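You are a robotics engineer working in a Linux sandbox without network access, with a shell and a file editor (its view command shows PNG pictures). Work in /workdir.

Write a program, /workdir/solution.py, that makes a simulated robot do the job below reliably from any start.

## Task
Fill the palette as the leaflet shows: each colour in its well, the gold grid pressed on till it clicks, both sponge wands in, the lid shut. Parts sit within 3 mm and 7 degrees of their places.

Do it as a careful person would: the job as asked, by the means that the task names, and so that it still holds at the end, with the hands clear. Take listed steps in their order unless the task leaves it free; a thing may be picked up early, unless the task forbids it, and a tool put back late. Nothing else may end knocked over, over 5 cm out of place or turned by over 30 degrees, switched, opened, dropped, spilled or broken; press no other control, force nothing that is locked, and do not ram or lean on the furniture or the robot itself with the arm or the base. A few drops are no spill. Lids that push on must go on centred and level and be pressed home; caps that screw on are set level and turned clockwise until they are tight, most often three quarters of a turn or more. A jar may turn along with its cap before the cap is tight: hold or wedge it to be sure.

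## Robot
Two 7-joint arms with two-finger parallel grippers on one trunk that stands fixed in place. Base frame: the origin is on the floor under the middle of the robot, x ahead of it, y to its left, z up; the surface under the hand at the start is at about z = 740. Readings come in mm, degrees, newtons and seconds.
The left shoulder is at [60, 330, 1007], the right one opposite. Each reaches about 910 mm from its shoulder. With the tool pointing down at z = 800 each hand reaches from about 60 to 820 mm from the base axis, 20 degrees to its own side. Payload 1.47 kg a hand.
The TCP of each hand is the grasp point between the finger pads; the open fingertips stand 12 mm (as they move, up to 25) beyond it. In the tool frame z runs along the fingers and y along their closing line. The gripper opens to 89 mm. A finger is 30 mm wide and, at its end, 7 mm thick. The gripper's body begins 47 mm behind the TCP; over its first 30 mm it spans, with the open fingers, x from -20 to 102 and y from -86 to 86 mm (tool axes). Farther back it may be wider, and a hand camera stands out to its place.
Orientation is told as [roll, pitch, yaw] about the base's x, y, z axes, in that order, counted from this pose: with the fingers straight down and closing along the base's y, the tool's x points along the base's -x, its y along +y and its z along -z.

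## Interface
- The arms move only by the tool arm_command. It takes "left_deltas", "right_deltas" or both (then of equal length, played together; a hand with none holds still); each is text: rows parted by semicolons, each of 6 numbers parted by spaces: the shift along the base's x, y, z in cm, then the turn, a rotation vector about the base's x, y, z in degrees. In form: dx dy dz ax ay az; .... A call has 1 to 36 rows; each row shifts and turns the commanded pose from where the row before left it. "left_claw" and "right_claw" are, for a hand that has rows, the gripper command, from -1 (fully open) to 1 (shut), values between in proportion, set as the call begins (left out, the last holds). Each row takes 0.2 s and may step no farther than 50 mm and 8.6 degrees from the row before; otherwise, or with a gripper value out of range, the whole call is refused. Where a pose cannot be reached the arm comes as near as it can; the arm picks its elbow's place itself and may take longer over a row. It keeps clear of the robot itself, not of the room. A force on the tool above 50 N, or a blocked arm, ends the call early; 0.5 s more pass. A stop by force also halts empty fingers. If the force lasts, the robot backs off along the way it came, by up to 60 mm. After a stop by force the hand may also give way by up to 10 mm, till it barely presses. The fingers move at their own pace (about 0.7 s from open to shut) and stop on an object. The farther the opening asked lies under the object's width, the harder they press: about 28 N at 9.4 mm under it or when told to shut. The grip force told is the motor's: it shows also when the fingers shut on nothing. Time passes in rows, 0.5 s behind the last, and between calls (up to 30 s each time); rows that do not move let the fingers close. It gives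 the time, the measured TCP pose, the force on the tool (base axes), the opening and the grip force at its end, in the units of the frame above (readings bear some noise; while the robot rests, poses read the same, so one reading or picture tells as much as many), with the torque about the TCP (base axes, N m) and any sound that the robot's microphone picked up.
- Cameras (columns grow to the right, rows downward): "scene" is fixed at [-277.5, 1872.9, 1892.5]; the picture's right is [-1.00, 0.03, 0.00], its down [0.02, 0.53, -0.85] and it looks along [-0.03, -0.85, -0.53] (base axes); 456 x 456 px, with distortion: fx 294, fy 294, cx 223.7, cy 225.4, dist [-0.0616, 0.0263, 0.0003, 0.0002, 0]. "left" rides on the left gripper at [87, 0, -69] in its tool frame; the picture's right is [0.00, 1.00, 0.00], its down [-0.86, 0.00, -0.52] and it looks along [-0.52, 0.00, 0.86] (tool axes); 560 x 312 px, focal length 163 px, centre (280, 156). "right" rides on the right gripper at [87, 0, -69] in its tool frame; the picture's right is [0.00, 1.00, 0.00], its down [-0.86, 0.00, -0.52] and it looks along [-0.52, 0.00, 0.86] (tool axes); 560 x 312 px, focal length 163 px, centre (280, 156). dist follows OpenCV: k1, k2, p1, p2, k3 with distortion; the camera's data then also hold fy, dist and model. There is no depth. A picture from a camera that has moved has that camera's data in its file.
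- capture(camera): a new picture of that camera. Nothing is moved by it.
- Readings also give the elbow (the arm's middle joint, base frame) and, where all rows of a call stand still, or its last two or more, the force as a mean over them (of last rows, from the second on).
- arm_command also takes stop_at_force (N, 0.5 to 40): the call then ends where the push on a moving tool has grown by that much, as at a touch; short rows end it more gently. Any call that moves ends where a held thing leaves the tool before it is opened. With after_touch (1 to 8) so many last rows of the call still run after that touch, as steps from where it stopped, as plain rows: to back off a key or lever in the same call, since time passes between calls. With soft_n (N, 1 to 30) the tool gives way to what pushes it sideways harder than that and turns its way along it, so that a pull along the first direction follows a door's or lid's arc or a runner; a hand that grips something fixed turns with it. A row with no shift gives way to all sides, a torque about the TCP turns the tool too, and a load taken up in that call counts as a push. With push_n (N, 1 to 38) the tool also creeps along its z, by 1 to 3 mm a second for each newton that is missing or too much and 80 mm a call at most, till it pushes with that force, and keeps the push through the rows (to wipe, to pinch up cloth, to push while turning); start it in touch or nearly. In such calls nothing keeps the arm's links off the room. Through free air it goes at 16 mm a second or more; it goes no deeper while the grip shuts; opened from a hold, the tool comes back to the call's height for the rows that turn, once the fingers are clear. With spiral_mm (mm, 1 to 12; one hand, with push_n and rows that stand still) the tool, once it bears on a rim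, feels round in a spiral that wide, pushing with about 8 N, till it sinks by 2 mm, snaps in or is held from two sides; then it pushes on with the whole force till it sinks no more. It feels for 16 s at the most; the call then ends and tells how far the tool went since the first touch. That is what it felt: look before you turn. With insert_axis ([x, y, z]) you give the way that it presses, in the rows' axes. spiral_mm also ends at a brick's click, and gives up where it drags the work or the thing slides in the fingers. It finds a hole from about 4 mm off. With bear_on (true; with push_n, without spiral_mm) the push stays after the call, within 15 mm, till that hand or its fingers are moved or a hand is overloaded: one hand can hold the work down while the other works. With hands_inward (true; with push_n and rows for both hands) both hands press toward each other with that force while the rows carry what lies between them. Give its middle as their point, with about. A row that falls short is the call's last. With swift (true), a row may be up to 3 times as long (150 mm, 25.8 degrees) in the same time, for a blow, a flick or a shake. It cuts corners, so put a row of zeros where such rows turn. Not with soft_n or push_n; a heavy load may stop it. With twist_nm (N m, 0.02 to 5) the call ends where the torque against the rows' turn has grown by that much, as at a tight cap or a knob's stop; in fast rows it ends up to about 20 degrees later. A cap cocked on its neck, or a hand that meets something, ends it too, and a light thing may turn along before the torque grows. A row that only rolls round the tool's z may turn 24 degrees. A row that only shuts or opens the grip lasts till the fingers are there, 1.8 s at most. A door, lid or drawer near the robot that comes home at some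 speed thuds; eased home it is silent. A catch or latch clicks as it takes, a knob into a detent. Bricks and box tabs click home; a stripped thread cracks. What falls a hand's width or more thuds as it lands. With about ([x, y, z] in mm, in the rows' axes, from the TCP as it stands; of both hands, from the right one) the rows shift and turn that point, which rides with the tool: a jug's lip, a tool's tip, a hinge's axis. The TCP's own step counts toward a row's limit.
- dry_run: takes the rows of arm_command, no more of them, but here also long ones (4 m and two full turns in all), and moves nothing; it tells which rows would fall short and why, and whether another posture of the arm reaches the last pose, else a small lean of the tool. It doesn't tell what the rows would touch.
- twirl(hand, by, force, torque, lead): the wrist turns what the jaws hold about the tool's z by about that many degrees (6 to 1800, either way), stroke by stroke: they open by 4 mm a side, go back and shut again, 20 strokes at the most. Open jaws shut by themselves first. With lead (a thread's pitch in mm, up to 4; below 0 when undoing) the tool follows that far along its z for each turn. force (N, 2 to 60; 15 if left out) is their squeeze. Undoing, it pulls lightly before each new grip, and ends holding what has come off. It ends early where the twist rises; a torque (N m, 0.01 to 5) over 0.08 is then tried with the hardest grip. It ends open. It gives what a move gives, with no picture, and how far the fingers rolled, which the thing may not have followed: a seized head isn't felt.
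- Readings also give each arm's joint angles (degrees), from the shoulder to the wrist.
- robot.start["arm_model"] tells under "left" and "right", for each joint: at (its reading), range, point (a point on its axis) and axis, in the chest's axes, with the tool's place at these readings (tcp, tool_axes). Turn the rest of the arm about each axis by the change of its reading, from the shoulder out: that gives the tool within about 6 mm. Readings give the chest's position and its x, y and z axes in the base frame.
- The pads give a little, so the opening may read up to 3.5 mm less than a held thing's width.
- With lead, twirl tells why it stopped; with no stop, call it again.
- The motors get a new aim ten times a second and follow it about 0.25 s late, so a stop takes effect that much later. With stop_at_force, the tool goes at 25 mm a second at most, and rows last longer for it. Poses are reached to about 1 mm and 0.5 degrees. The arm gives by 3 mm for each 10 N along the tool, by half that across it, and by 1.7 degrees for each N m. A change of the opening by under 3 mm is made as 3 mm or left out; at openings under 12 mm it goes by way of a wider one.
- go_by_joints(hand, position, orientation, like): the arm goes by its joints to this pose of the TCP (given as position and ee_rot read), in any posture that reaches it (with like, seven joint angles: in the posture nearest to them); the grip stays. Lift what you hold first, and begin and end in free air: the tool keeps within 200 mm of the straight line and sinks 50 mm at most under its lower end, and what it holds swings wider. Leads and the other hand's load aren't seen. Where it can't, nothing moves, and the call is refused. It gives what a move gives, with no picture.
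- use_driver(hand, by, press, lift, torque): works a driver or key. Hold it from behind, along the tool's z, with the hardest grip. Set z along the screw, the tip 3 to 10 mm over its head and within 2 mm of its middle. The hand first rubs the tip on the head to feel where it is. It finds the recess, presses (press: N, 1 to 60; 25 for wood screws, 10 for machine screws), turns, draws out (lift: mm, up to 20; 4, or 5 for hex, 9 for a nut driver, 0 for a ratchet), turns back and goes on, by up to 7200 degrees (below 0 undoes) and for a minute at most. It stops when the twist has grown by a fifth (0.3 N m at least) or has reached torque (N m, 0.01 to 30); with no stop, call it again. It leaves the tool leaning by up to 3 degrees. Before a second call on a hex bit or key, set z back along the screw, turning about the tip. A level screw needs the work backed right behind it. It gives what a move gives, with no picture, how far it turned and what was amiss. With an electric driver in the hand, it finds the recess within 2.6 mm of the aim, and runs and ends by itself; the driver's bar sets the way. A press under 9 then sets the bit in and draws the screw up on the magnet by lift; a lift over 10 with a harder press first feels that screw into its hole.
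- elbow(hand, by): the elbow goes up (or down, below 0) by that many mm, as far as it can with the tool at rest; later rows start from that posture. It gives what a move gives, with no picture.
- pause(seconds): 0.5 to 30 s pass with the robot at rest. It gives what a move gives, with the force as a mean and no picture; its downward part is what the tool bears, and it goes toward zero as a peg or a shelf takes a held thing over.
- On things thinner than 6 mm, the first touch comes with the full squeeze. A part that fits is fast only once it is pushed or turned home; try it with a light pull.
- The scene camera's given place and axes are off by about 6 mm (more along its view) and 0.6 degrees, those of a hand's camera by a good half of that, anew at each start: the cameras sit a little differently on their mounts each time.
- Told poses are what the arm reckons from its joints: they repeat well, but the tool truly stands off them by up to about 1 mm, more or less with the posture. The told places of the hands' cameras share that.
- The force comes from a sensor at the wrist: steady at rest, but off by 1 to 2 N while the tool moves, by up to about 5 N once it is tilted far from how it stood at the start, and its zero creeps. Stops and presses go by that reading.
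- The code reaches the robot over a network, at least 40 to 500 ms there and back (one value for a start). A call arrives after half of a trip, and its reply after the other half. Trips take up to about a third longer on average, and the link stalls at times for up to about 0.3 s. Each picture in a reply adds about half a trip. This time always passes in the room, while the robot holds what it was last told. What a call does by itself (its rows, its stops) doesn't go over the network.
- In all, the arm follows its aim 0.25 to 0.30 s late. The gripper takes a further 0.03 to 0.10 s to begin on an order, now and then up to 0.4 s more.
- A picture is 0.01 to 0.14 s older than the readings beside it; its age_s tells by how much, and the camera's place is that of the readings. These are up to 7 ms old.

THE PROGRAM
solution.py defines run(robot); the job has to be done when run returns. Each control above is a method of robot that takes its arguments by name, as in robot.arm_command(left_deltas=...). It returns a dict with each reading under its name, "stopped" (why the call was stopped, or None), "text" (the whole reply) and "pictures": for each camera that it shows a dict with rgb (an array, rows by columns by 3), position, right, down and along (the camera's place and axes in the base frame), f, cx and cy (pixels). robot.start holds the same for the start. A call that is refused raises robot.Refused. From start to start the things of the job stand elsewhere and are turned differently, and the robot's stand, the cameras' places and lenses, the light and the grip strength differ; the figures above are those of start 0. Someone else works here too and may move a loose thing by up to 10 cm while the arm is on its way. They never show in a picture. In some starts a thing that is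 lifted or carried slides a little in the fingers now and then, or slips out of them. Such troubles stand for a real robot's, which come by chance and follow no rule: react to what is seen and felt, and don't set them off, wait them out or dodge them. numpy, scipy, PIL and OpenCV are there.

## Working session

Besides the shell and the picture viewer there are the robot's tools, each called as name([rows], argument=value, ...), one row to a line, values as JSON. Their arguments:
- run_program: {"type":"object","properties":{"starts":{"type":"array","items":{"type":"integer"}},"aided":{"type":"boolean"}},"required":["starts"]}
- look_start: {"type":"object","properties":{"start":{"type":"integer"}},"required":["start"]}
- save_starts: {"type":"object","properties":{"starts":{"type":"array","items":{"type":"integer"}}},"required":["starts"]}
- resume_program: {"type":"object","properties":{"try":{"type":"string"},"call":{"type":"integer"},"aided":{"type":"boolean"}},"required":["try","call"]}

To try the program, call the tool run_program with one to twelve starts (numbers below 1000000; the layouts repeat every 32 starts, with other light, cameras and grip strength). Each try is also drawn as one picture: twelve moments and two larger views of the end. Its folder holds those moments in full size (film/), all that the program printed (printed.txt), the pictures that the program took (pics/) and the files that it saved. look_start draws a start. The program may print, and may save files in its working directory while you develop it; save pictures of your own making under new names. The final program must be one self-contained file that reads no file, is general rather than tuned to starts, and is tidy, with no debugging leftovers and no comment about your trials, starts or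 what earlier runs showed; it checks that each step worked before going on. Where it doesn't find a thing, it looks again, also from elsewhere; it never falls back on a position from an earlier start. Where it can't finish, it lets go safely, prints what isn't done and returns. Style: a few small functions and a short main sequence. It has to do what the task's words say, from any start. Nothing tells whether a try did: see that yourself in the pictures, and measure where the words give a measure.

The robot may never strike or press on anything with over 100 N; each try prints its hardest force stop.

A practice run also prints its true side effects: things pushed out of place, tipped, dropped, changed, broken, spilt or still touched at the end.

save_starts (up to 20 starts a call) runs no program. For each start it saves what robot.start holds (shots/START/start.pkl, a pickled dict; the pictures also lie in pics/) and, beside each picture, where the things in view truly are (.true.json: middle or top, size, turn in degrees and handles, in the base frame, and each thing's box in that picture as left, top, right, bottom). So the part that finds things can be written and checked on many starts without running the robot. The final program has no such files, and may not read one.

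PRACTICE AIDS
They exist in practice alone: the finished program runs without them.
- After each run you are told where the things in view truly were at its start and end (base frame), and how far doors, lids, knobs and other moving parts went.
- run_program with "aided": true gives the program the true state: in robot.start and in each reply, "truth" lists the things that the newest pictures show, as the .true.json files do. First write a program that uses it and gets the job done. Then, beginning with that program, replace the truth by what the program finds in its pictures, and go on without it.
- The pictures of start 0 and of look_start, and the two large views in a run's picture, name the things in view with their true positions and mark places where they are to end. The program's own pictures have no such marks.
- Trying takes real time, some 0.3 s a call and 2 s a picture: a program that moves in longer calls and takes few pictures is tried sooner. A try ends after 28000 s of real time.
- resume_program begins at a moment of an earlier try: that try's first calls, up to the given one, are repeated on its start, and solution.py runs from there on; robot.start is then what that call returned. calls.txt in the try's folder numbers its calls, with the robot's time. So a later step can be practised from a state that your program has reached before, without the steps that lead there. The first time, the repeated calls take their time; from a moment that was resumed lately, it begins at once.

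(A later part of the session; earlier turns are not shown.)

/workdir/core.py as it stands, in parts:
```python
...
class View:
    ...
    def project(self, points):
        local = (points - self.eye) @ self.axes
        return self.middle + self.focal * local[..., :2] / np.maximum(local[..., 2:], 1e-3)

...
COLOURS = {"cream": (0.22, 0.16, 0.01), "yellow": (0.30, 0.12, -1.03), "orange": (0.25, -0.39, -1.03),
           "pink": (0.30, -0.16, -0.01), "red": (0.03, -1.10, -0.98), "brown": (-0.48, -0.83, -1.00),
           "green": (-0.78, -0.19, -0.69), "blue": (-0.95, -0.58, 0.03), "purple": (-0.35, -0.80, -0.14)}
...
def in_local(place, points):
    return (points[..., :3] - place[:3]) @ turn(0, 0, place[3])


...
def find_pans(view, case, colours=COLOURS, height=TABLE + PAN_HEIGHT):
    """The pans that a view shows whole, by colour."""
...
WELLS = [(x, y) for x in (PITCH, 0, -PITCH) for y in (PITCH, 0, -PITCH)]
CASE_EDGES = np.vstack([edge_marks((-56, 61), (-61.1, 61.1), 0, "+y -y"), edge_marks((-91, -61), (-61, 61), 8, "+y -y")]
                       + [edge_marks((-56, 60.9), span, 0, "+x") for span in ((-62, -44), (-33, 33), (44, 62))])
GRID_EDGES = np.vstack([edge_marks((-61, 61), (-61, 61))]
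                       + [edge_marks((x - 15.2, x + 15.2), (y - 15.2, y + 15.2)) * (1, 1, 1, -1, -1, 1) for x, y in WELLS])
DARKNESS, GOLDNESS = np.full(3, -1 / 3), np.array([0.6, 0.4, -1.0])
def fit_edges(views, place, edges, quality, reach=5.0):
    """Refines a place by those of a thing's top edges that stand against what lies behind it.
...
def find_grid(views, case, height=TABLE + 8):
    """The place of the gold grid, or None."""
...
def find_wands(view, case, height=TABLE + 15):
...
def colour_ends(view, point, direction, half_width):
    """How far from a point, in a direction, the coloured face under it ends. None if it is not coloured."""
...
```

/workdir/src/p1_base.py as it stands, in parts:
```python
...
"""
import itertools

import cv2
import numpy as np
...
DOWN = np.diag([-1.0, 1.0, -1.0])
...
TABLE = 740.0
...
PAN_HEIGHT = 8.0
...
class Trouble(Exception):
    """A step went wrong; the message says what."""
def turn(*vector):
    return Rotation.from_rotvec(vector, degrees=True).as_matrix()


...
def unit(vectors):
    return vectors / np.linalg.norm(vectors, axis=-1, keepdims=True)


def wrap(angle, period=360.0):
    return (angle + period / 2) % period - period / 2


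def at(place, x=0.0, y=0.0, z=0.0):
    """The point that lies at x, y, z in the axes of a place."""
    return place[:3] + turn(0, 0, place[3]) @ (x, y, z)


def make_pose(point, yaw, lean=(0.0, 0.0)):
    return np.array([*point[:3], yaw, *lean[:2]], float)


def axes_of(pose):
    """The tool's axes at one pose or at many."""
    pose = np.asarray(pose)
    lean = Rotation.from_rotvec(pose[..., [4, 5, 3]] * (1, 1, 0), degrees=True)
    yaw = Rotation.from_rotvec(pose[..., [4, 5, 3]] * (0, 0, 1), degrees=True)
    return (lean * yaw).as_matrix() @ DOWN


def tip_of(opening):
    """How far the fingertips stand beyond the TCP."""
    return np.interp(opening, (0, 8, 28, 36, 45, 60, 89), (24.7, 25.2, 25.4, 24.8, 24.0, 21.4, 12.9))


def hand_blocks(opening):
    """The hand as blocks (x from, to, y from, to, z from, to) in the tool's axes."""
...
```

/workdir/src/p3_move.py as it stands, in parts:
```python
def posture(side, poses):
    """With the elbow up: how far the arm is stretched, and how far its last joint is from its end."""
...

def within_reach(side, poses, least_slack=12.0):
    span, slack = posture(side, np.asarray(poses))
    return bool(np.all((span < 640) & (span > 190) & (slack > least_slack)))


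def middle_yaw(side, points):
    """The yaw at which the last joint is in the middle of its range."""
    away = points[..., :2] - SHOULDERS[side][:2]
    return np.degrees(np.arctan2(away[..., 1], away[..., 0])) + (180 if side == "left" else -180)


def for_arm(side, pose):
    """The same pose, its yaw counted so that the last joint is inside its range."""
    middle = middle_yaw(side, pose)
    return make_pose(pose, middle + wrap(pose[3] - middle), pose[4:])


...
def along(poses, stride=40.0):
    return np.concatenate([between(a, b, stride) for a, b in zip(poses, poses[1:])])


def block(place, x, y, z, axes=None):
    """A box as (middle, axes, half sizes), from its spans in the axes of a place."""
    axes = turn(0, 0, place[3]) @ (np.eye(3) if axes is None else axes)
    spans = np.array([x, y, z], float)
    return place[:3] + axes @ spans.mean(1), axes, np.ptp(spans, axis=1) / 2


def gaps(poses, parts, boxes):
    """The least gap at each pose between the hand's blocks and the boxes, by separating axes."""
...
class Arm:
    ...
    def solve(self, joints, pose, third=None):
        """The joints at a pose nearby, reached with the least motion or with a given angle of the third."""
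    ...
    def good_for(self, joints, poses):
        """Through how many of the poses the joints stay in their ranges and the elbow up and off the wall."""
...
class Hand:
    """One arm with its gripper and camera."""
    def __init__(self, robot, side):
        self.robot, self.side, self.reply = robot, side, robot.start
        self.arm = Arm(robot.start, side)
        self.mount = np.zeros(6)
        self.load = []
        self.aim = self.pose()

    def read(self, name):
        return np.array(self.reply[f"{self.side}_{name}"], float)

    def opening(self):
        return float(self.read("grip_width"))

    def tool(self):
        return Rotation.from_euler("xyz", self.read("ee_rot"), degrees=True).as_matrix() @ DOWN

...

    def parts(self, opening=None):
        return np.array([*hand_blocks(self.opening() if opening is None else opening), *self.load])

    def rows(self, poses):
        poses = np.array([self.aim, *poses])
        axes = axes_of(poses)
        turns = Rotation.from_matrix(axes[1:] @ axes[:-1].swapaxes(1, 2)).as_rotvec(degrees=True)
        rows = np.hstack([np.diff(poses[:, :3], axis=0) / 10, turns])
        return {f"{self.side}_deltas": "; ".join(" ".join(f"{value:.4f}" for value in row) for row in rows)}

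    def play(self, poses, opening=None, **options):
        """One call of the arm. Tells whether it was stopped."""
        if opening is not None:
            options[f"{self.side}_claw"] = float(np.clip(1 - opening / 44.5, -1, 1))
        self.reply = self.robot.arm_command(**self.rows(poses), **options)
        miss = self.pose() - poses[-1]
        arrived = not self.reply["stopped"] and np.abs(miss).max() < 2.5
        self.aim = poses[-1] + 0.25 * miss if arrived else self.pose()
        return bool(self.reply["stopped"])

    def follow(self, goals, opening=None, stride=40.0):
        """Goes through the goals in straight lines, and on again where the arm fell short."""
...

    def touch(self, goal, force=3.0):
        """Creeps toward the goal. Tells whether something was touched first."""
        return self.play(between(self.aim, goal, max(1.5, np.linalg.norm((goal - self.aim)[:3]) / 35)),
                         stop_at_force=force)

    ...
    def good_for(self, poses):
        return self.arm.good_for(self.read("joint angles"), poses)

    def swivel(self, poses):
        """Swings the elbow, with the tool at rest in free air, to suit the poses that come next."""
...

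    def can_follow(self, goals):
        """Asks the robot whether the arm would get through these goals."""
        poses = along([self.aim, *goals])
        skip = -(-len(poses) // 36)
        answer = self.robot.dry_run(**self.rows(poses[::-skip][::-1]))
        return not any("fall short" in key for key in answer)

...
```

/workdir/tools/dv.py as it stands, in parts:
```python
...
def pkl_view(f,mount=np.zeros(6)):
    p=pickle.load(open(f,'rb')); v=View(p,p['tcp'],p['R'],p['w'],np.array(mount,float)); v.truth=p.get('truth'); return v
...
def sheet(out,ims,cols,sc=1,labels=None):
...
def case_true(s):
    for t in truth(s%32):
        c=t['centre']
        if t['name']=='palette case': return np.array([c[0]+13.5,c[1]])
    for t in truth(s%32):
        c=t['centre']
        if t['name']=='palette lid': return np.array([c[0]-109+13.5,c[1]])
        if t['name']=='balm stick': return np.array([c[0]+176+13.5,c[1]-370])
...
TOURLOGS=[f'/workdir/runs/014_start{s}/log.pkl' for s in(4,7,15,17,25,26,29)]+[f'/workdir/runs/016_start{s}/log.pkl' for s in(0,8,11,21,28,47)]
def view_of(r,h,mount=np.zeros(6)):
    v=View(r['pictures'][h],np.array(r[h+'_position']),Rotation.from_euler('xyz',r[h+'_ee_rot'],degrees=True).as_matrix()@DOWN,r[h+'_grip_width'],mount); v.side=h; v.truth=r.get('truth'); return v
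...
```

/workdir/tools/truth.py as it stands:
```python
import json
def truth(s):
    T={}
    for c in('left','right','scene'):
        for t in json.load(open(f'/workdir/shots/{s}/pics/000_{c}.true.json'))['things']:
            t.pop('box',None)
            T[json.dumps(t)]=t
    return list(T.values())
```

```bash
cd /workdir && python - <<'E'
s=open('src/p1_base.py').read()
s=s.replace("import itertools\n","import itertools\nfrom typing import NamedTuple\n")
open('src/p1_base.py','w').write(s)
s=open('src/p3_move.py').read()
a=s.index('def within_reach'); b=s.index('def middle_yaw')
s=s[:a]+'''def within_reach(side, poses, least_slack=8.0):
    span, slack = posture(side, poses)
    return (span < 642) & (span > 190) & (slack > least_slack)


'''+s[b:]
s=s.replace('''        self.load = []
''','''        self.load = []
        self.sounds = ""
''')
s=s.replace('''        miss = self.pose() - poses[-1]
''','''        self.sounds += str(self.reply.get("heard", ""))
        miss = self.pose() - poses[-1]
''')
s=s.replace('''    def touch(self''','''    def settle(self, goal):
        """Goes to a pose nearby as exactly as the arm can."""
        self.follow([goal], stride=12.0)
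        for _ in range(2):
            miss = goal - self.pose()
            if np.abs(miss[[0, 1, 3]]).max() > 0.3:
                self.play([self.aim + miss] * 2)

    def touch(self''')
a=s.index('    def can_follow'); b=s.index('    def view_of')
s=s[:a]+s[b:]
open('src/p3_move.py','w').write(s)
E
git init -q . 2>/dev/null; rm -f src/p4_bench.py
cat > src/p4_parts.py <<'E'
HOVER = 34.0


class Grip(NamedTuple):
    """A way to hold a part: where it sits in the tool's axes, the tool's yaw against the part's,
    the tool's lean about its closing line (tilt) and across it (roll), and how awkward all this is."""
    anchor: np.ndarray
    twist: float
    tilt: float = 0.0
    roll: float = 0.0
    cost: float = 0.0

    def pose(self, side, place, rise=0.0):
        """The hand's pose at the part's place, or drawn back from there till it is so much higher."""
        upright = turn(0, 0, place[3] + self.twist)
        pose = make_pose(place, place[3] + self.twist, upright @ (self.roll, self.tilt, 0))
        pose[:3] += upright @ (rise * np.tan(np.radians(self.tilt)), 0, rise) - axes_of(pose) @ self.anchor
        return for_arm(side, pose)


def at_fingertips(width, depth, tilt):
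    """Where a point sits in the tool's axes when the fingertips' lowest edge is at a depth under it."""
    return np.array([-15 * np.sign(tilt), 0, tip_of(width)]) + turn(0, -tilt, 0) @ (4 * np.sign(tilt), 0, -depth)


class Part:
    """A loose part. Its place is None while it is lost; its home is given in the case's axes."""
    nudges = ((0, 0), (1.2, 0), (-1.2, 0), (0, 1.2), (0, -1.2), (2.2, 0), (-2.2, 0))

    def __init__(self, name, home):
        self.name, self.home = name, home
        self.place, self.seated = None, False

    def goal(self, case):
        return np.array([*at(case, *self.home[:3]), case[3] + self.home[3]])

    def off_by(self, place, other):
        """How far apart two places of the part are, in mm and in degrees."""
        return np.linalg.norm(place[:2] - other[:2]), abs(wrap(place[3] - other[3], self.symmetry))

    def load(self, grip):
        """The held part as a block in the tool's axes."""
        corners = np.array(list(itertools.product(*self.spans))) @ turn(0, 0, self.twists[0]) @ turn(0, grip.tilt, 0)
        corners = grip.anchor + corners @ DOWN
        return np.stack([corners.min(0), corners.max(0)], 1).ravel()


class Pan(Part):
    spans, symmetry, twists, found_at = ((-14, 14), (-14, 14), (-8, 0)), 90, (0, 90, 180, 270), TABLE + PAN_HEIGHT
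    approach, squeeze, width, release = 44.0, 20.0, 28.0, 32.0
    seat_twists, clearance, seat_play = (0,), 11.0, 2.5

    def grips(self):
        return [Grip(at_fingertips(self.width, 5.5 if tilt else 4.4, tilt), twist + skew, tilt, 0, abs(tilt) + 0.8 * abs(skew))
                for tilt in (0, 15, -15, 25, -25, 35, -35, 45) for skew in (0, 14, -14, 27, -27) for twist in self.twists]

    def seen_in(self, view, case, height):
        return list(find_pans(view, case, [self.name.split()[0]], height).values())

    def seen_held(self, view, anchor):
        shift = colour_ends(view, view.tcp + view.tool @ (anchor + (13, 0, 0)), view.tool[:, 0], 8)
        return None if shift is None or abs(shift) > 1.4 else anchor + (shift / 2, 0, 0)


class Grid(Part):
    """Held by a crossing of its bars, with a finger in each of two openings that meet there."""
    spans, symmetry, twists, found_at = ((-61, 61), (-61, 61), (-8, 0)), 90, (45, 135, 225, 315), TABLE + 8
    approach, squeeze, width, release = 46.7, 32.0, 40.7, 46.7
    seat_twists, clearance, seat_play = twists, 11.0, 2.0

    def grips(self):
        return [Grip(at_fingertips(self.width, 4.7, 0) + (0, side, 0), twist) for side in (-26.9, 26.9) for twist in self.twists]

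    def seen_in(self, view, case, height):
        place = find_grid([view], case, height)
        return [] if place is None else [place]

    def seen_held(self, view, anchor):
        guess = np.array([*view.tcp + view.tool @ anchor, 45 + np.degrees(np.arctan2(view.tool[1, 0], view.tool[0, 0]))])
        place = fit_edges([view], guess, GRID_EDGES, GOLDNESS)
        if place is None or max(self.off_by(place, guess)) > 2:
            return None
        return (place[:3] - view.tcp) @ view.tool


class Wand(Part):
    spans, symmetry, twists, found_at = ((-44, 44), (-4, 4), (-4, 4)), 180, (0, 180), TABLE + 15
    approach, squeeze, width, release = 28.0, 0.0, 5.4, 10.0
    seat_twists, clearance, seat_play = twists, 11.0, 9.0

    def grips(self):
        leans = [(0, roll) for roll in (0, 12, -12, 24, -24, 34, -34)] + [(tilt, 0) for tilt in (20, -20, 35, -35)]
        return [Grip(at_fingertips(self.width, 5.5 if tilt else 2.2, tilt), twist, tilt, roll, abs(tilt) + abs(roll))
                for tilt, roll in leans for twist in self.twists]

    def seen_in(self, view, case, height):
        return find_wands(view, case, height)

    def seen_held(self, view, anchor):
        shift = colour_ends(view, view.tcp + view.tool @ (anchor + (28, 0, -2.5)), view.tool[:, 0], 1.5)
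        return None if shift is None or abs(shift) > 2.5 else anchor + (shift / 2, 0, 0)
E
cat > src/p5_bench.py <<'E'
HINGE = (65.5, 0.0, 10.0)
LID_LENGTH = 165.0
LID_OPEN = 112.0
FLOOR = [block(np.array([500, 0, TABLE, 0]), (-600, 600), (-900, 900), (-40, 0))]


class Bench:
    """What is known of the things on the bench, and the ways between them."""

    def __init__(self, hands, case):
        self.hands, self.case = hands, case
        self.active = None
        self.lid = LID_OPEN
        self.leaflet = np.array([*at(case, 208, 0, -12), case[3]])
        self.pans = [Pan(f"{colour} pan", (*well, 4, 0)) for colour, well in zip(COLOURS, WELLS)]
        self.grid = Grid("gold grid", (0, 0, 9, 0))
        self.wands = [Wand("inner wand", (-70, 0, 2.5, 90)), Wand("outer wand", (-84.3, 0, 2.5, 90))]
        self.parts = [*self.pans, self.grid, *self.wands]
        self.rest = []
        self.shunned = []
        hands["right"].arm.elbow_bound = case[1] - 270

    def tall_things(self):
        """The lid, the leaflet, the row of bottles and the wall, as boxes."""
        hinge = np.array([*at(self.case, *HINGE), self.case[3]])
        return [block(hinge, (-LID_LENGTH - 3, 4), (-64, 64), (-2, 5), turn(0, self.lid, 0)),
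                block(self.leaflet, (-6, 100), (-330, 330), (0, 320), turn(0, 27, 0)),
                block(self.case, (-215, 115), (345, 560), (-12, 82)),
                block(self.case, (-400, 500), (-500, -415), (-12, 900))]

    def low_things(self, but=None):
        """The case in its nest, the wands' rest and the parts, as boxes."""
        spans = [((-109, 84), (-85, 85), (-12, -6)), ((-104, 72), (-70, 70), (-12, 0)), ((-95, -61), (-61, 61), (0, 8))]
        rest = [] if isinstance(but, Wand) and but.place is not None and but.place[2] > TABLE + 12 else self.rest
        return ([block(self.case, *span) for span in spans] + [block(wand, (-44, 44), (-18, 18), (-15, 3)) for wand in rest]
                + [block(part.place, *part.spans) for part in self.parts if part is not but and part.place is not None])

    def all_things(self):
        return FLOOR + self.tall_things() + self.low_things()

    def pose(self, x, y, height, yaw, lean=(0.0, 0.0)):
        """A pose given in the case's axes, at a height over the bench."""
        return make_pose([*at(self.case, x, y)[:2], TABLE + height], self.case[3] + yaw, lean)

    def detours(self, start, goal):
        """Ways from a pose to another, the shortest first: straight, round the case, over the lid."""
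        spots = [start[:3], goal[:3]] + [at(self.case, x, y) for x in (-130, -40, 120) for y in (-190, 0, 190)]
        ways = [[goal]]
        for height in (max(start[2], goal[2]), TABLE + 140, TABLE + 235):
            ends = [make_pose([*pose[:2], max(height, pose[2])], pose[3], pose[4:]) for pose in (start, goal)]
            ways.append([*ends, goal])
            for spot in spots:
                first, last = (make_pose([*spot[:2], height], pose[3], pose[4:]) for pose in (start, goal))
                ways += [[ends[0], *middle, ends[1], goal] for middle in ([first], [last], [first, last])]
        for side in (-170, 170):
            first, last = (pose + (0, self.case[1] + side - pose[1], 0, 0, 0, 0) for pose in (start, goal))
            ways += [[first, goal], [last, goal], [first, last, goal]]
        return sorted(ways, key=lambda way: sum(np.linalg.norm(step[:3]) + abs(step[3]) + 10 * step.any()
                                                for step in np.diff([start, *way], axis=0)))

    def way(self, hand, goal, opening=None):
        """The rows of a way to a pose that keeps clear of things and within the arm's reach, or None."""
        boxes, blocks = self.all_things(), np.vstack([hand.parts(), hand.parts(opening)])
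        ends = np.array([hand.aim, goal])
        room, slack = gaps(ends, blocks, boxes) - 1.5, min(8.0, posture(hand.side, hand.aim)[1] - 2)
        ways = self.detours(hand.aim, goal)
        for margin, stride in ((12.0, 30.0 if hand.load else 45.0), (2.5, 15.0)):
            for way in ways:
                poses = along([hand.aim, *way], 15)
                needed = np.min(room + 0.2 * np.linalg.norm(poses[:, None, :3] - ends[:, :3], axis=-1), 1)
                if within_reach(hand.side, poses[1:], slack).all() and np.all(gaps(poses, blocks, boxes) > np.minimum(needed, margin)):
                    return along([hand.aim, *way], stride)
        return None

    def fly(self, hand, goal, opening=None):
        """Takes a hand to a pose, and minds its elbow on the way."""
        poses = self.way(hand, for_arm(hand.side, goal), opening)
        if poses is None:
            raise Trouble(f"no clear way for the {hand.side} hand")
        while len(poses):
            if hand.good_for(poses) < len(poses) and gaps(hand.aim, hand.parts(), self.all_things())[0] > 18:
                hand.swivel(poses)
            count = max(hand.good_for(poses), 3)
            hand.follow(poses[:count], opening, 48.0)
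            poses = poses[count:]

    def park(self, hand):
        spot = np.array([340, 480 if hand.side == "left" else self.case[1] - 260, TABLE + 280])
        self.fly(hand, make_pose(spot, middle_yaw(hand.side, spot) + (-100 if hand.side == "left" else 100)))

    def travel(self, hand, goal, opening=None):
        """Takes a hand to a pose, with the other one out of its way."""
        if hand is not self.active:
            self.park(self.hands["left" if hand.side == "right" else "right"])
            self.active = hand
        self.fly(hand, goal, opening)

    def sightings(self, part, view, height):
        """The places in a view that may be this part's, being no other part's."""
        taken = [other.place for other in self.parts if other is not part and other.place is not None
                 and type(other) is type(part)]
        return [place for place in part.seen_in(view, self.case, height)
                if all(np.linalg.norm(place[:2] - other[:2]) > 9 for other in taken)]

    def locate(self, part, views):
        """Sets a part's place, with its height, from the views that agree on it. Tells how many they are."""
        seen = [(view.eye, place) for view in views for place in self.sightings(part, view, part.found_at)]
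        groups = [[ray for ray in seen if np.linalg.norm(ray[1][:2] - place[:2]) < 22] for _, place in seen]
        group = max(groups, key=len, default=[])
        if group:
            across = [np.eye(3) - np.outer(*[unit(place[:3] - eye)] * 2) for eye, place in group]
            eye, nearest = min(group, key=lambda ray: np.linalg.norm(ray[1][:3] - ray[0]))
            height = np.linalg.solve(sum(across) + 0.005 * np.eye(3), 0.005 * nearest[:3]
                                     + sum(matrix @ ray[0] for matrix, ray in zip(across, group)))[2]
            height = next((level for level in (part.found_at, TABLE - part.spans[2][0]) if abs(level - height) < 3.5), height)
            part.place = np.array([*eye + (nearest[:3] - eye) * (height - eye[2]) / (nearest[2] - eye[2]), nearest[3]])
        return len(group)

    def note_pans(self, view):
        """Takes note of loose pans that a view shows somewhere new."""
        loose = {pan.name.split()[0]: pan for pan in self.pans if not pan.seated and pan.place is not None}
        for colour, place in find_pans(view, self.case, list(loose)).items():
            if all(np.linalg.norm(place[:2] - pan.place[:2]) > 12 for pan in loose.values()):
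                loose[colour].place = place

    def remeasure(self, views):
        """Follows the case, which has some play in its nest: by its own edges, or by the grid on it."""
        rise, edges, quality = (8, GRID_EDGES, GOLDNESS) if self.grid.seated else (0, CASE_EDGES, DARKNESS)
        place = fit_edges(views, self.case + (0, 0, rise, 0), edges, quality, 4.0)
        if place is not None:
            self.case = place - (0, 0, rise, 0)

    def workable(self, hand, part, place, grips, boxes):
        """The grips with which a hand can work at a place, the best first, each with its cost there."""
        poses = np.array([[grip.pose(hand.side, place, rise) for grip in grips] for rise in (0, HOVER)])
        blocks = hand_blocks(part.approach)
        span, slack = posture(hand.side, poses)
        room = np.min([gaps(row, blocks, boxes) for row in poses], 0)
        possible = within_reach(hand.side, poses).all(0) & (room > 2.5) & (gaps(poses[0], blocks, FLOOR) > 1)
        costs = 3 * np.maximum(10 - room, 0) + 0.5 * np.maximum(25 - slack.min(0), 0) + np.maximum(span.max(0) - 625, 0)
        for side, pose in self.shunned:
            costs += 80 * (side == hand.side) * (np.abs(poses[1] - pose).max(1) < 20)
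        options = [(cost + grip.cost, grip) for cost, grip, good in zip(costs, grips, possible) if good]
        return sorted(options, key=lambda option: option[0])

    def seat_grips(self, hand, part, grip):
        grips = [Grip(grip.anchor, twist) for twist in part.seat_twists]
        return [] if grip.tilt else self.workable(hand, part, part.goal(self.case), grips, self.tall_things())

    def picks(self, part, place):
        """Ways to take a part from a place, the best first, as (hand, grip, grip that seats it or None)."""
        options, boxes = [], self.tall_things() + self.low_things(part)
        for hand in self.hands.values():
            for cost, grip in self.workable(hand, part, place, part.grips(), boxes):
                yaw = grip.pose(hand.side, place)[3]
                seats = [(more + abs(seat.pose(hand.side, part.goal(self.case))[3] - yaw) / 12, seat)
                         for more, seat in self.seat_grips(hand, part, grip)]
                more, seat = min(seats, key=lambda option: option[0], default=(90, None))
                options.append((cost + more + 12 * (hand is not self.active), hand, grip, seat))
        return [option[1:] for option in sorted(options, key=lambda option: option[0])]

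    def free_spot(self, hand, part, grip):
        """A clear place on the bench where a hand can lay a part, and from where the part can be seated."""
        reach = part.spans[0][1] * 1.42 + 12
        spots = [np.array([*at(self.case, x, y)[:2], TABLE - part.spans[2][0], self.case[3]])
                 for x in np.arange(reach - 245, 41, 24) for y in range(-288, 289, 24)]
        boxes = self.tall_things() + self.low_things(part) + [block(wand, (-44, 44), (-18, 18), (-15, 3)) for wand in self.rest]
        room = gaps([make_pose(spot, spot[3]) for spot in spots], np.array([[-reach, reach, -reach, reach, -50, 0]]), boxes)
        middle = (hand.aim[:3] + at(self.case, -200)) / 2
        grips = [Grip(grip.anchor, twist, grip.tilt) for twist in part.twists]
        for spot in sorted(itertools.compress(spots, room > 0), key=lambda spot: np.linalg.norm(spot[:3] - middle)):
            options = self.workable(hand, part, spot, grips, boxes)
            if options and any(seat and not pick.cost for _, pick, seat in self.picks(part, spot)[:3]):
                return spot, min(options, key=lambda option: option[0] + abs(option[1].pose(hand.side, spot)[3] - hand.aim[3]) / 12)[1]
        raise Trouble(f"no free spot for the {part.name}")
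E
cat > tools/plan0.py <<'E'
from dv import *
import time
class Fake:
    def __init__(s,st): s.start=st
def bench_for(s):
    st=pickle.load(open(f'/workdir/shots/{s}/start.pkl','rb')); r=Fake(st)
    H={h:Hand(r,h) for h in('left','right')}
    b=Bench(H,np.array([*case_true(s),752,0.])); T=truth(s); w=[]
    for t in T:
        c=t['centre']
        for p in b.pans:
            if t['name'].startswith(p.name.split()[0]+' col'): p.place=np.array([c[0],c[1],748,t['yaw']],float)
        if t['name']=='gold grid': b.grid.place=np.array([c[0],c[1],748,t['yaw']],float)
        if t['name']=='sponge wand': w.append(np.array([*c,t['yaw']+90],float))
    for a,p in zip(b.wands,w): a.place=p
    b.rest=w; b.leaflet[0]=max(b.case[0]+214,max(p.place[0] for p in b.pans if p.place is not None)+45)
    for h in H.values():
        spot=np.array([340,480 if h.side=='left' else b.case[1]-260,1020]); h.aim=make_pose(spot,middle_yaw(h.side,spot)+(-100 if h.side=='left' else 100))
    return b
if __name__=='__main__':
  for s in map(int,sys.argv[1:]) if sys.argv[1:] else range(32):
    b=bench_for(s); out=[]; t0=time.time(); b.active=b.hands['right']
    for p in b.parts:
        if p.place is None: continue
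        for k in range(2):
            for h,g,seat in b.picks(p,p.place):
                if b.way(h,g.pose(h.side,p.place,HOVER),p.approach) is not None: break
            else: out.append(f'NONE {p.name} {in_local(b.case,p.place)[:2].round()}'); break
            b.active=h; h.aim=g.pose(h.side,p.place,HOVER); h.load=[p.load(g)]; h.reply={**h.reply,h.side+'_grip_width':p.width}
            gp=gaps(g.pose(h.side,p.place),hand_blocks(p.approach),b.tall_things())[0]
            tag=h.side[0].upper()+(f'[{p.name[:3]} {in_local(b.case,p.place)[:2].round().astype(int)} t{g.tilt} r{g.roll} s{wrap(g.twist-p.twists[0],90):.0f} g{gp:.0f}{"" if seat else " relay"}]' if g.cost or not seat else '')
            goal=p.goal(b.case)
            if not seat:
                try: goal,put=b.free_spot(h,p,g)
                except Trouble as e: out.append(tag+str(e)); h.load=[]; break
            else: put=seat
            p.place=None
            if b.way(h,put.pose(h.side,goal,HOVER)) is None: tag+='NOWAY'
            h.aim=put.pose(h.side,goal,HOVER); h.load=[]; p.place=goal; out.append(tag)
            if seat: p.seated=True; break
    print(s,''.join(out),round(time.time()-t0),flush=True)
E
cd tools && python plan0.py
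```

```text
Traceback (most recent call last):
  File "/workdir/tools/plan0.py", line 26, in <module>
    for h,g,seat in b.picks(p,p.place):
                    ~~~~~~~^^^^^^^^^^^
  File "/workdir/core.py", line 870, in picks
    for cost, grip in self.workable(hand, part, place, part.grips(), boxes):
                      ~~~~~~~~~~~~~^^^^^^^^^^^^^^^^^^^^^^^^^^^^^^^^^^^^^^^^
  File "/workdir/core.py", line 853, in workable
    span, slack = posture(hand.side, poses)
                  ~~~~~~~^^^^^^^^^^^^^^^^^^
  File "/workdir/core.py", line 399, in posture
    tool = axes_of(poses)
  File "/workdir/core.py", line 55, in axes_of
    lean = Rotation.from_rotvec(pose[..., [4, 5, 3]] * (1, 1, 0), degrees=True)
  File "scipy/spatial/transform/_rotation.pyx", line 1280, in scipy.spatial.transform._rotation.Rotation.from_rotvec
ValueError: Expected `rot_vec` to have shape (3,) or (N, 3), got (2, 160, 3)
```

```bash
cd /workdir && rm -rf .git && python - <<'E'
s=open('src/p1_base.py').read()
s=s.replace('''    pose = np.asarray(pose)
    lean = Rotation.from_rotvec(pose[..., [4, 5, 3]] * (1, 1, 0), degrees=True)
    yaw = Rotation.from_rotvec(pose[..., [4, 5, 3]] * (0, 0, 1), degrees=True)
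    return (lean * yaw).as_matrix() @ DOWN
''','''    angles = np.reshape(pose, (-1, 6))[:, [4, 5, 3]]
    lean, yaw = (Rotation.from_rotvec(angles * part, degrees=True) for part in ((1, 1, 0), (0, 0, 1)))
    return ((lean * yaw).as_matrix() @ DOWN).reshape(*np.shape(pose)[:-1], 3, 3)
''')
open('src/p1_base.py','w').write(s)
E
wc -l src/*; cd tools && python plan0.py
```

```text
  136 src/p1_base.py
  255 src/p2_find.py
  215 src/p3_move.py
  101 src/p4_parts.py
  175 src/p5_bench.py
  882 total
0 RRRRRL[bro [ 72 114] t0 r0 s14 g9 relay]RRRNONE purple pan [142. -40.]LRR 2
1 RRRRRRRLLLNOWAYRR 2
2 RRRRRRRRR[pur [  98 -111] t-25 r0 s0 g21 relay]RLNOWAYRR 2
3 RRRRR[red [ 152 -133] t0 r0 s-14 g14]RR[gre [  84 -118] t-25 r0 s0 g20 relay]RRRRRR 2
4 RRRRRRRR[blu [-142   -8] t0 r0 s-14 g171]NONE purple pan [192.  15.]LRR 1
5 RRRRRRRLLLNOWAYRR 2
6 RRR[ora [132 -41] t-35 r0 s-14 g4 relay]NOWAYRRR[red [  70 -130] t0 r0 s-14 g14]RRRRRNOWAYRR 4
7 NONE cream pan [150.   9.]RRRR[red [ 142 -124] t0 r0 s14 g7]RRRRRNOWAYRR 3
8 RRRRRNONE brown pan [140.  -7.]RRL[pur [-176  312] t0 r0 s-27 g3]LRR 2
9 R[cre [-142   72] t0 r0 s-14 g170]RRRL[red [ 80 118] t0 r0 s14 g6]RRRRLNOWAYRR 2
10 RRRRRRRRL[pur [-78 305] t0 r0 s-14 g12]LNOWAYRR 2
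11 RRNONE orange pan [132.   1.]RRLLLL[pur [-110  309] t0 r0 s-14 g9]LNOWAYRR 2
12 RRRR[pin [-128   -9] t-15 r0 s0 g84 relay]RRRRRR[pur [  20 -127] t0 r0 s-14 g18]RRR 3
13 RRRRRRRNONE blue pan [140.  -4.]RLNOWAYRR 2
14 RRRR[pin [-90 312] t-15 r0 s27 g4 relay]RRRRRL[pur [ -2 311] t0 r0 s27 g7]LRR 2
15 NONE cream pan [186.  -1.]LLLLLLNOWAYRR 1
16 RRRRNONE red pan [140. -15.]RRRRRRR 1
17 NONE cream pan [134.  -4.]RRL[pin [-64 312] t0 r0 s-14 g8]RRRRNONE purple pan [168.  51.]RRR 1
18 RRRRNONE red pan [170.  -1.]RRRRLRR 1
19 R[cre [ 100 -122] t0 r0 s14 g4]RRRRRRLLLRR 3
20 L[cre [-36 295] t0 r0 s-14 g8]RRRRL[bro [ 82 319] t35 r0 s0 g5 relay]RNONE green pan [188.   8.]RRLNOWAYRR 2
21 RRR[ora [176 -50] t45 r0 s-14 g5 relay]RRRR[bro [144 116] t35 r0 s0 g13 relay]RRRNONE purple pan [122. -13.]LRR 3
22 RRRRRRRRLLR[inn [ 106 -115] t0 r-12 s0 g10]R 3
23 RRRRRL[bro [ 78 113] t25 r0 s0 g11 relay]RR[gre [ 140 -136] t15 r0 s0 g19 relay]RR[blu [-148   40] t0 r0 s14 g167]RRRR 2
24 L[cre [152  86] t-25 r0 s14 g12 relay]LLR[ora [128 -87] t-25 r0 s0 g12 relay]RRRRRLL[pur [-96 309] t15 r0 s-27 g4 relay]LLNOWAYL[inn [ -86 -202] t0 r12 s0 g113]R 3
25 R[cre [158 -59] t45 r0 s0 g6 relay]RRRRRRRLLLNOWAYRR 2
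26 RRRRNONE red pan [158. -18.]RLLLLNOWAYRR[out [ 140 -216] t0 r12 s0 g46] 2
27 RRRRRRRL[blu [138  53] t-35 r0 s14 g9 relay]LLLNOWAYRR 2
28 RRRRRR[bro [-72 312] t-15 r0 s-14 g7 relay]RRLRRRR 2
29 RR[yel [ 114 -119] t-15 r0 s0 g15 relay]RRRRNONE brown pan [140. -30.]L[gre [196 104] t25 r0 s-14 g9 relay]LLLLNOWAYRR 2
30 RRR[ora [ 182 -135] t0 r0 s-14 g20]RRRRNONE blue pan [124. -22.]R[pur [-88 289] t0 r0 s-14 g9]LNOWAYRR 2
31 R[cre [-180  312] t15 r0 s-27 g4 relay]RRRLRRRRRLNOWAYRR 2
```

```bash
cd /workdir && python - <<'E'
s=open('src/p3_move.py').read()
s=s.replace("        self.load = []\n","        self.load = None\n")
a=s.index('    def parts(self'); b=s.index('    def rows(self')
s=s[:a]+'''    def room(self, poses, boxes, opening=None):
        """The least gap at each pose between the boxes and the hand with its load."""
        room = gaps(poses, np.vstack([hand_blocks(self.opening()), hand_blocks(opening or self.opening())]), boxes)
        if self.load is None:
            return room
        twist, blocks = self.load
        return np.minimum(room, gaps(np.add(poses, (0, 0, 0, twist, 0, 0)), blocks, boxes))

'''+s[b:]
open('src/p3_move.py','w').write(s)
s=open('src/p4_parts.py').read()
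a=s.index('    def load(self'); b=s.index('class Pan(')
s=s[:a]+'''    def load(self, grip):
        """The held part as a block in the tool's axes, once these are turned by the yaw given with it."""
        corners = np.array(list(itertools.product(*self.spans))) @ turn(0, grip.tilt, 0) @ DOWN
        corners += turn(0, 0, self.twists[0]) @ grip.anchor
        return self.twists[0], np.stack([corners.min(0), corners.max(0)], 1).reshape(1, 6)


'''+s[b:]
open('src/p4_parts.py','w').write(s)
s=open('src/p5_bench.py').read()
s=s.replace("LID_OPEN = 112.0\n","LID_OPEN, LID_UPRIGHT = 112.0, 81.0\n")
s=s.replace("def tall_things(self):","def tall_things(self, lid=None):").replace("turn(0, self.lid, 0)","turn(0, lid or self.lid, 0)")
s=s.replace('''        boxes, blocks = self.all_things(), np.vstack([hand.parts(), hand.parts(opening)])
        ends = np.array([hand.aim, goal])
        room, slack = gaps(ends, blocks, boxes) - 1.5,''','''        boxes, ends = self.all_things(), np.array([hand.aim, goal])
        room, slack = hand.room(ends, boxes, opening) - 1.5,''')
s=s.replace("np.all(gaps(poses, blocks, boxes) > np.minimum(needed, margin))","np.all(hand.room(poses, boxes, opening) > np.minimum(needed, margin))")
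s=s.replace("gaps(hand.aim, hand.parts(), self.all_things())[0] > 18","hand.room(hand.aim, self.all_things())[0] > 18")
s=s.replace("part.goal(self.case), grips, self.tall_things())","part.goal(self.case), grips, self.tall_things(LID_OPEN))")
s=s.replace('''    def picks(self, part, place):''','''    def hidden(self, part):
        """Whether a part lies so close behind the open lid that no good grip gets at it."""
        x, y, _ = in_local(self.case, part.place)
        if x < HINGE[0] or abs(y) > 110:
            return False
        boxes = self.tall_things(LID_OPEN) + self.low_things(part)
        return not any(cost < 32 for hand in self.hands.values()
                       for cost, _ in self.workable(hand, part, part.place, part.grips(), boxes))

    def picks(self, part, place):''')
s=s.replace("options = self.workable(hand, part, spot, grips, boxes)","options = self.workable(hand, part, spot, grips, boxes)")
open('src/p5_bench.py','w').write(s)
s=open('tools/plan0.py').read()
s=s.replace("    for p in b.parts:\n        if p.place is None: continue\n        for k in range(2):\n","    hid=[p for p in b.pans if p.place is not None and b.hidden(p)]\n    for n,p in enumerate(hid+b.parts):\n        if p.place is None: continue\n        b.lid=LID_UPRIGHT if n<len(hid) else 111\n        for k in range(1 if n<len(hid) else 2):\n")
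s=s.replace("            b.active=h;","            if n<len(hid): seat=None; out.append('*')\n            b.active=h;").replace("h.load=[p.load(g)]","h.load=p.load(g)").replace("h.load=[]","h.load=None")
open('tools/plan0.py','w').write(s)
E
cd tools && python plan0.py; python - <<'E'
from truth import truth
S={}
for s in range(32):
    for t in truth(s):
        if any(k in t['name'] for k in('balm','jar','serum','soap','toner','tray')): S[t['name']]=t['size']
print(S)
E
```

```text
0 *R[pur [142 -40] t15 r0 s-14 g8 relay]RRRRRL[bro [ 72 114] t0 r0 s14 g9 relay]RRRRLRR 4
1 RRRRRRRLLLRR 1
2 RRRRRRRRR[pur [  98 -111] t-25 r0 s0 g21 relay]RLRR 2
3 RRRRR[red [ 152 -133] t0 r0 s-14 g14]RR[gre [  84 -118] t-25 r0 s0 g20 relay]RRRRRR 2
4 *R[pur [192  15] t25 r0 s0 g9 relay]RRRRRRRR[blu [-142   -8] t0 r0 s-14 g171]RLRR 2
5 RRRRRRRLLLRR 2
6 *R[ora [132 -41] t0 r0 s0 g15 relay]RRRRRRRRRRRR 4
7 *R[cre [150   9] t0 r0 s0 g18 relay]RRRRRRRRRRRR 4
8 *R[bro [140  -7] t0 r0 s0 g11 relay]RRRRRRRRL[pur [-176  312] t0 r0 s-27 g3]LRR 3
9 R[cre [-142   72] t0 r0 s-14 g170]RRRL[red [ 80 118] t0 r0 s14 g5]RRRRLRR 2
10 RRRRRRRRL[pur [-78 305] t0 r0 s-14 g12]LRR 2
11 *R[ora [132   1] t0 r0 s0 g16 relay]RRRRRLLLL[pur [-110  309] t0 r0 s-14 g9]LRR 2
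12 RRRR[pin [-128   -9] t-15 r0 s0 g83 relay]RRRRRR[pur [  20 -127] t0 r0 s-14 g17]RRR 3
13 *R[blu [140  -4] t0 r0 s-14 g9 relay]RRRRRRRRRLRR 4
14 RRRR[pin [-90 312] t-15 r0 s27 g4 relay]RRRRRL[pur [ -2 311] t0 r0 s27 g7]LRR 2
15 *R[cre [186  -1] t0 r0 s0 g15 relay]RLLLLLLRR 2
16 *R[red [140 -15] t0 r0 s0 g9 relay]RRRRRRRRRRRR 3
17 *R[cre [134  -4] t0 r0 s0 g11 relay]*R[pur [168  51] t15 r0 s0 g9 relay]RRRL[pin [-64 312] t0 r0 s-14 g8]RRRRRRRR 4
18 *R[red [170  -1] t0 r0 s14 g5 relay]RRRRRRRRRLRR 2
19 R[cre [ 100 -122] t0 r0 s-14 g4]RRRRRRLLLRR 3
20 *R[gre [188   8] t25 r0 s0 g19 relay]L[cre [-36 295] t0 r0 s-14 g8]RRRRL[bro [ 82 319] t35 r0 s0 g5 relay]RRRRLRR 2
21 *R[ora [176 -50] t0 r0 s0 g7 relay]*R[pur [122 -13] t0 r0 s0 g7 relay]RRRRRL[bro [144 116] t0 r0 s-14 g7]LRRLRR 3
22 RRRRRRRRLLR[inn [ 106 -115] t0 r12 s0 g9]R 3
23 RRRRRL[bro [ 78 113] t-25 r0 s0 g27 relay]RR[gre [ 140 -136] t15 r0 s0 g20 relay]RR[blu [-148   40] t0 r0 s14 g167]RRRR 2
24 *L[cre [152  86] t0 r0 s0 g20 relay]LLR[ora [128 -87] t-25 r0 s0 g13 relay]RRRRRLL[pur [-96 309] t15 r0 s-27 g4 relay]LLL[inn [ -86 -202] t0 r12 s0 g112]R 3
25 *R[cre [158 -59] t0 r0 s0 g13 relay]RRRRRRRLLLRR 2
26 *R[red [158 -18] t15 r0 s-27 g18 relay]RRRRRRLLLLRR[out [ 140 -216] t0 r12 s0 g46] 5
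27 *R[blu [138  53] t0 r0 s0 g19 relay]NOWAYRRRRRRRRRLRR 3
28 RRRRRR[bro [-72 312] t-15 r0 s-14 g7 relay]RRLRRRR 2
29 *R[bro [140 -30] t0 r0 s0 g9 relay]*L[gre [196 104] t25 r0 s0 g11 relay]LR[yel [ 114 -119] t-15 r0 s0 g16 relay]RRRRRRRRLRR 3
30 *R[blu [124 -22] t0 r0 s0 g12 relay]RRR[ora [ 182 -135] t0 r0 s-14 g20]RRRRRR[pur [-88 289] t0 r0 s-14 g9]LRR 2
31 R[cre [-180  312] t15 r0 s-27 g4 relay]RRRLRRRRRLRR 2
{'balm stick': [18.0, 18.0, 62.0], 'cream jar': [42.0, 42.0, 40.0], 'serum bottle': [25.0, 25.0, 76.0], 'toner bottle': [32.0, 32.0, 90.0], 'soap carton': [24.0, 48.0, 50.0]}
```

```bash
cd /workdir/tools && cat > t13.py <<'E'
from dv import *
np.set_printoptions(suppress=True,linewidth=160)
m=[2.39,0.09,5.1,0.21,0.17,0.13]; O=np.array([588.3,-120.2,752,0]); ims=[]
for k in('l0','l1','m80','m55','n','z'):
    v=pkl_view(f'../runs/013_start1/{k}.pkl',m); a=[t['now'] for t in v.truth if 'lid' in t['name']][0]
    im=v.rgb.copy()
    for y in(-61,-20,20,61):
        p=v.project(at(O,65.5-165*np.cos(np.radians(a)),y,10+165*np.sin(np.radians(a)))); cv2.circle(im,tuple(p.round().astype(int).tolist()),1,(0,255,0),-1)
    ims.append(im*1.3)
sheet('../view/t.png',ims,3)
E
python t13.py
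```

```text
(no output)
```

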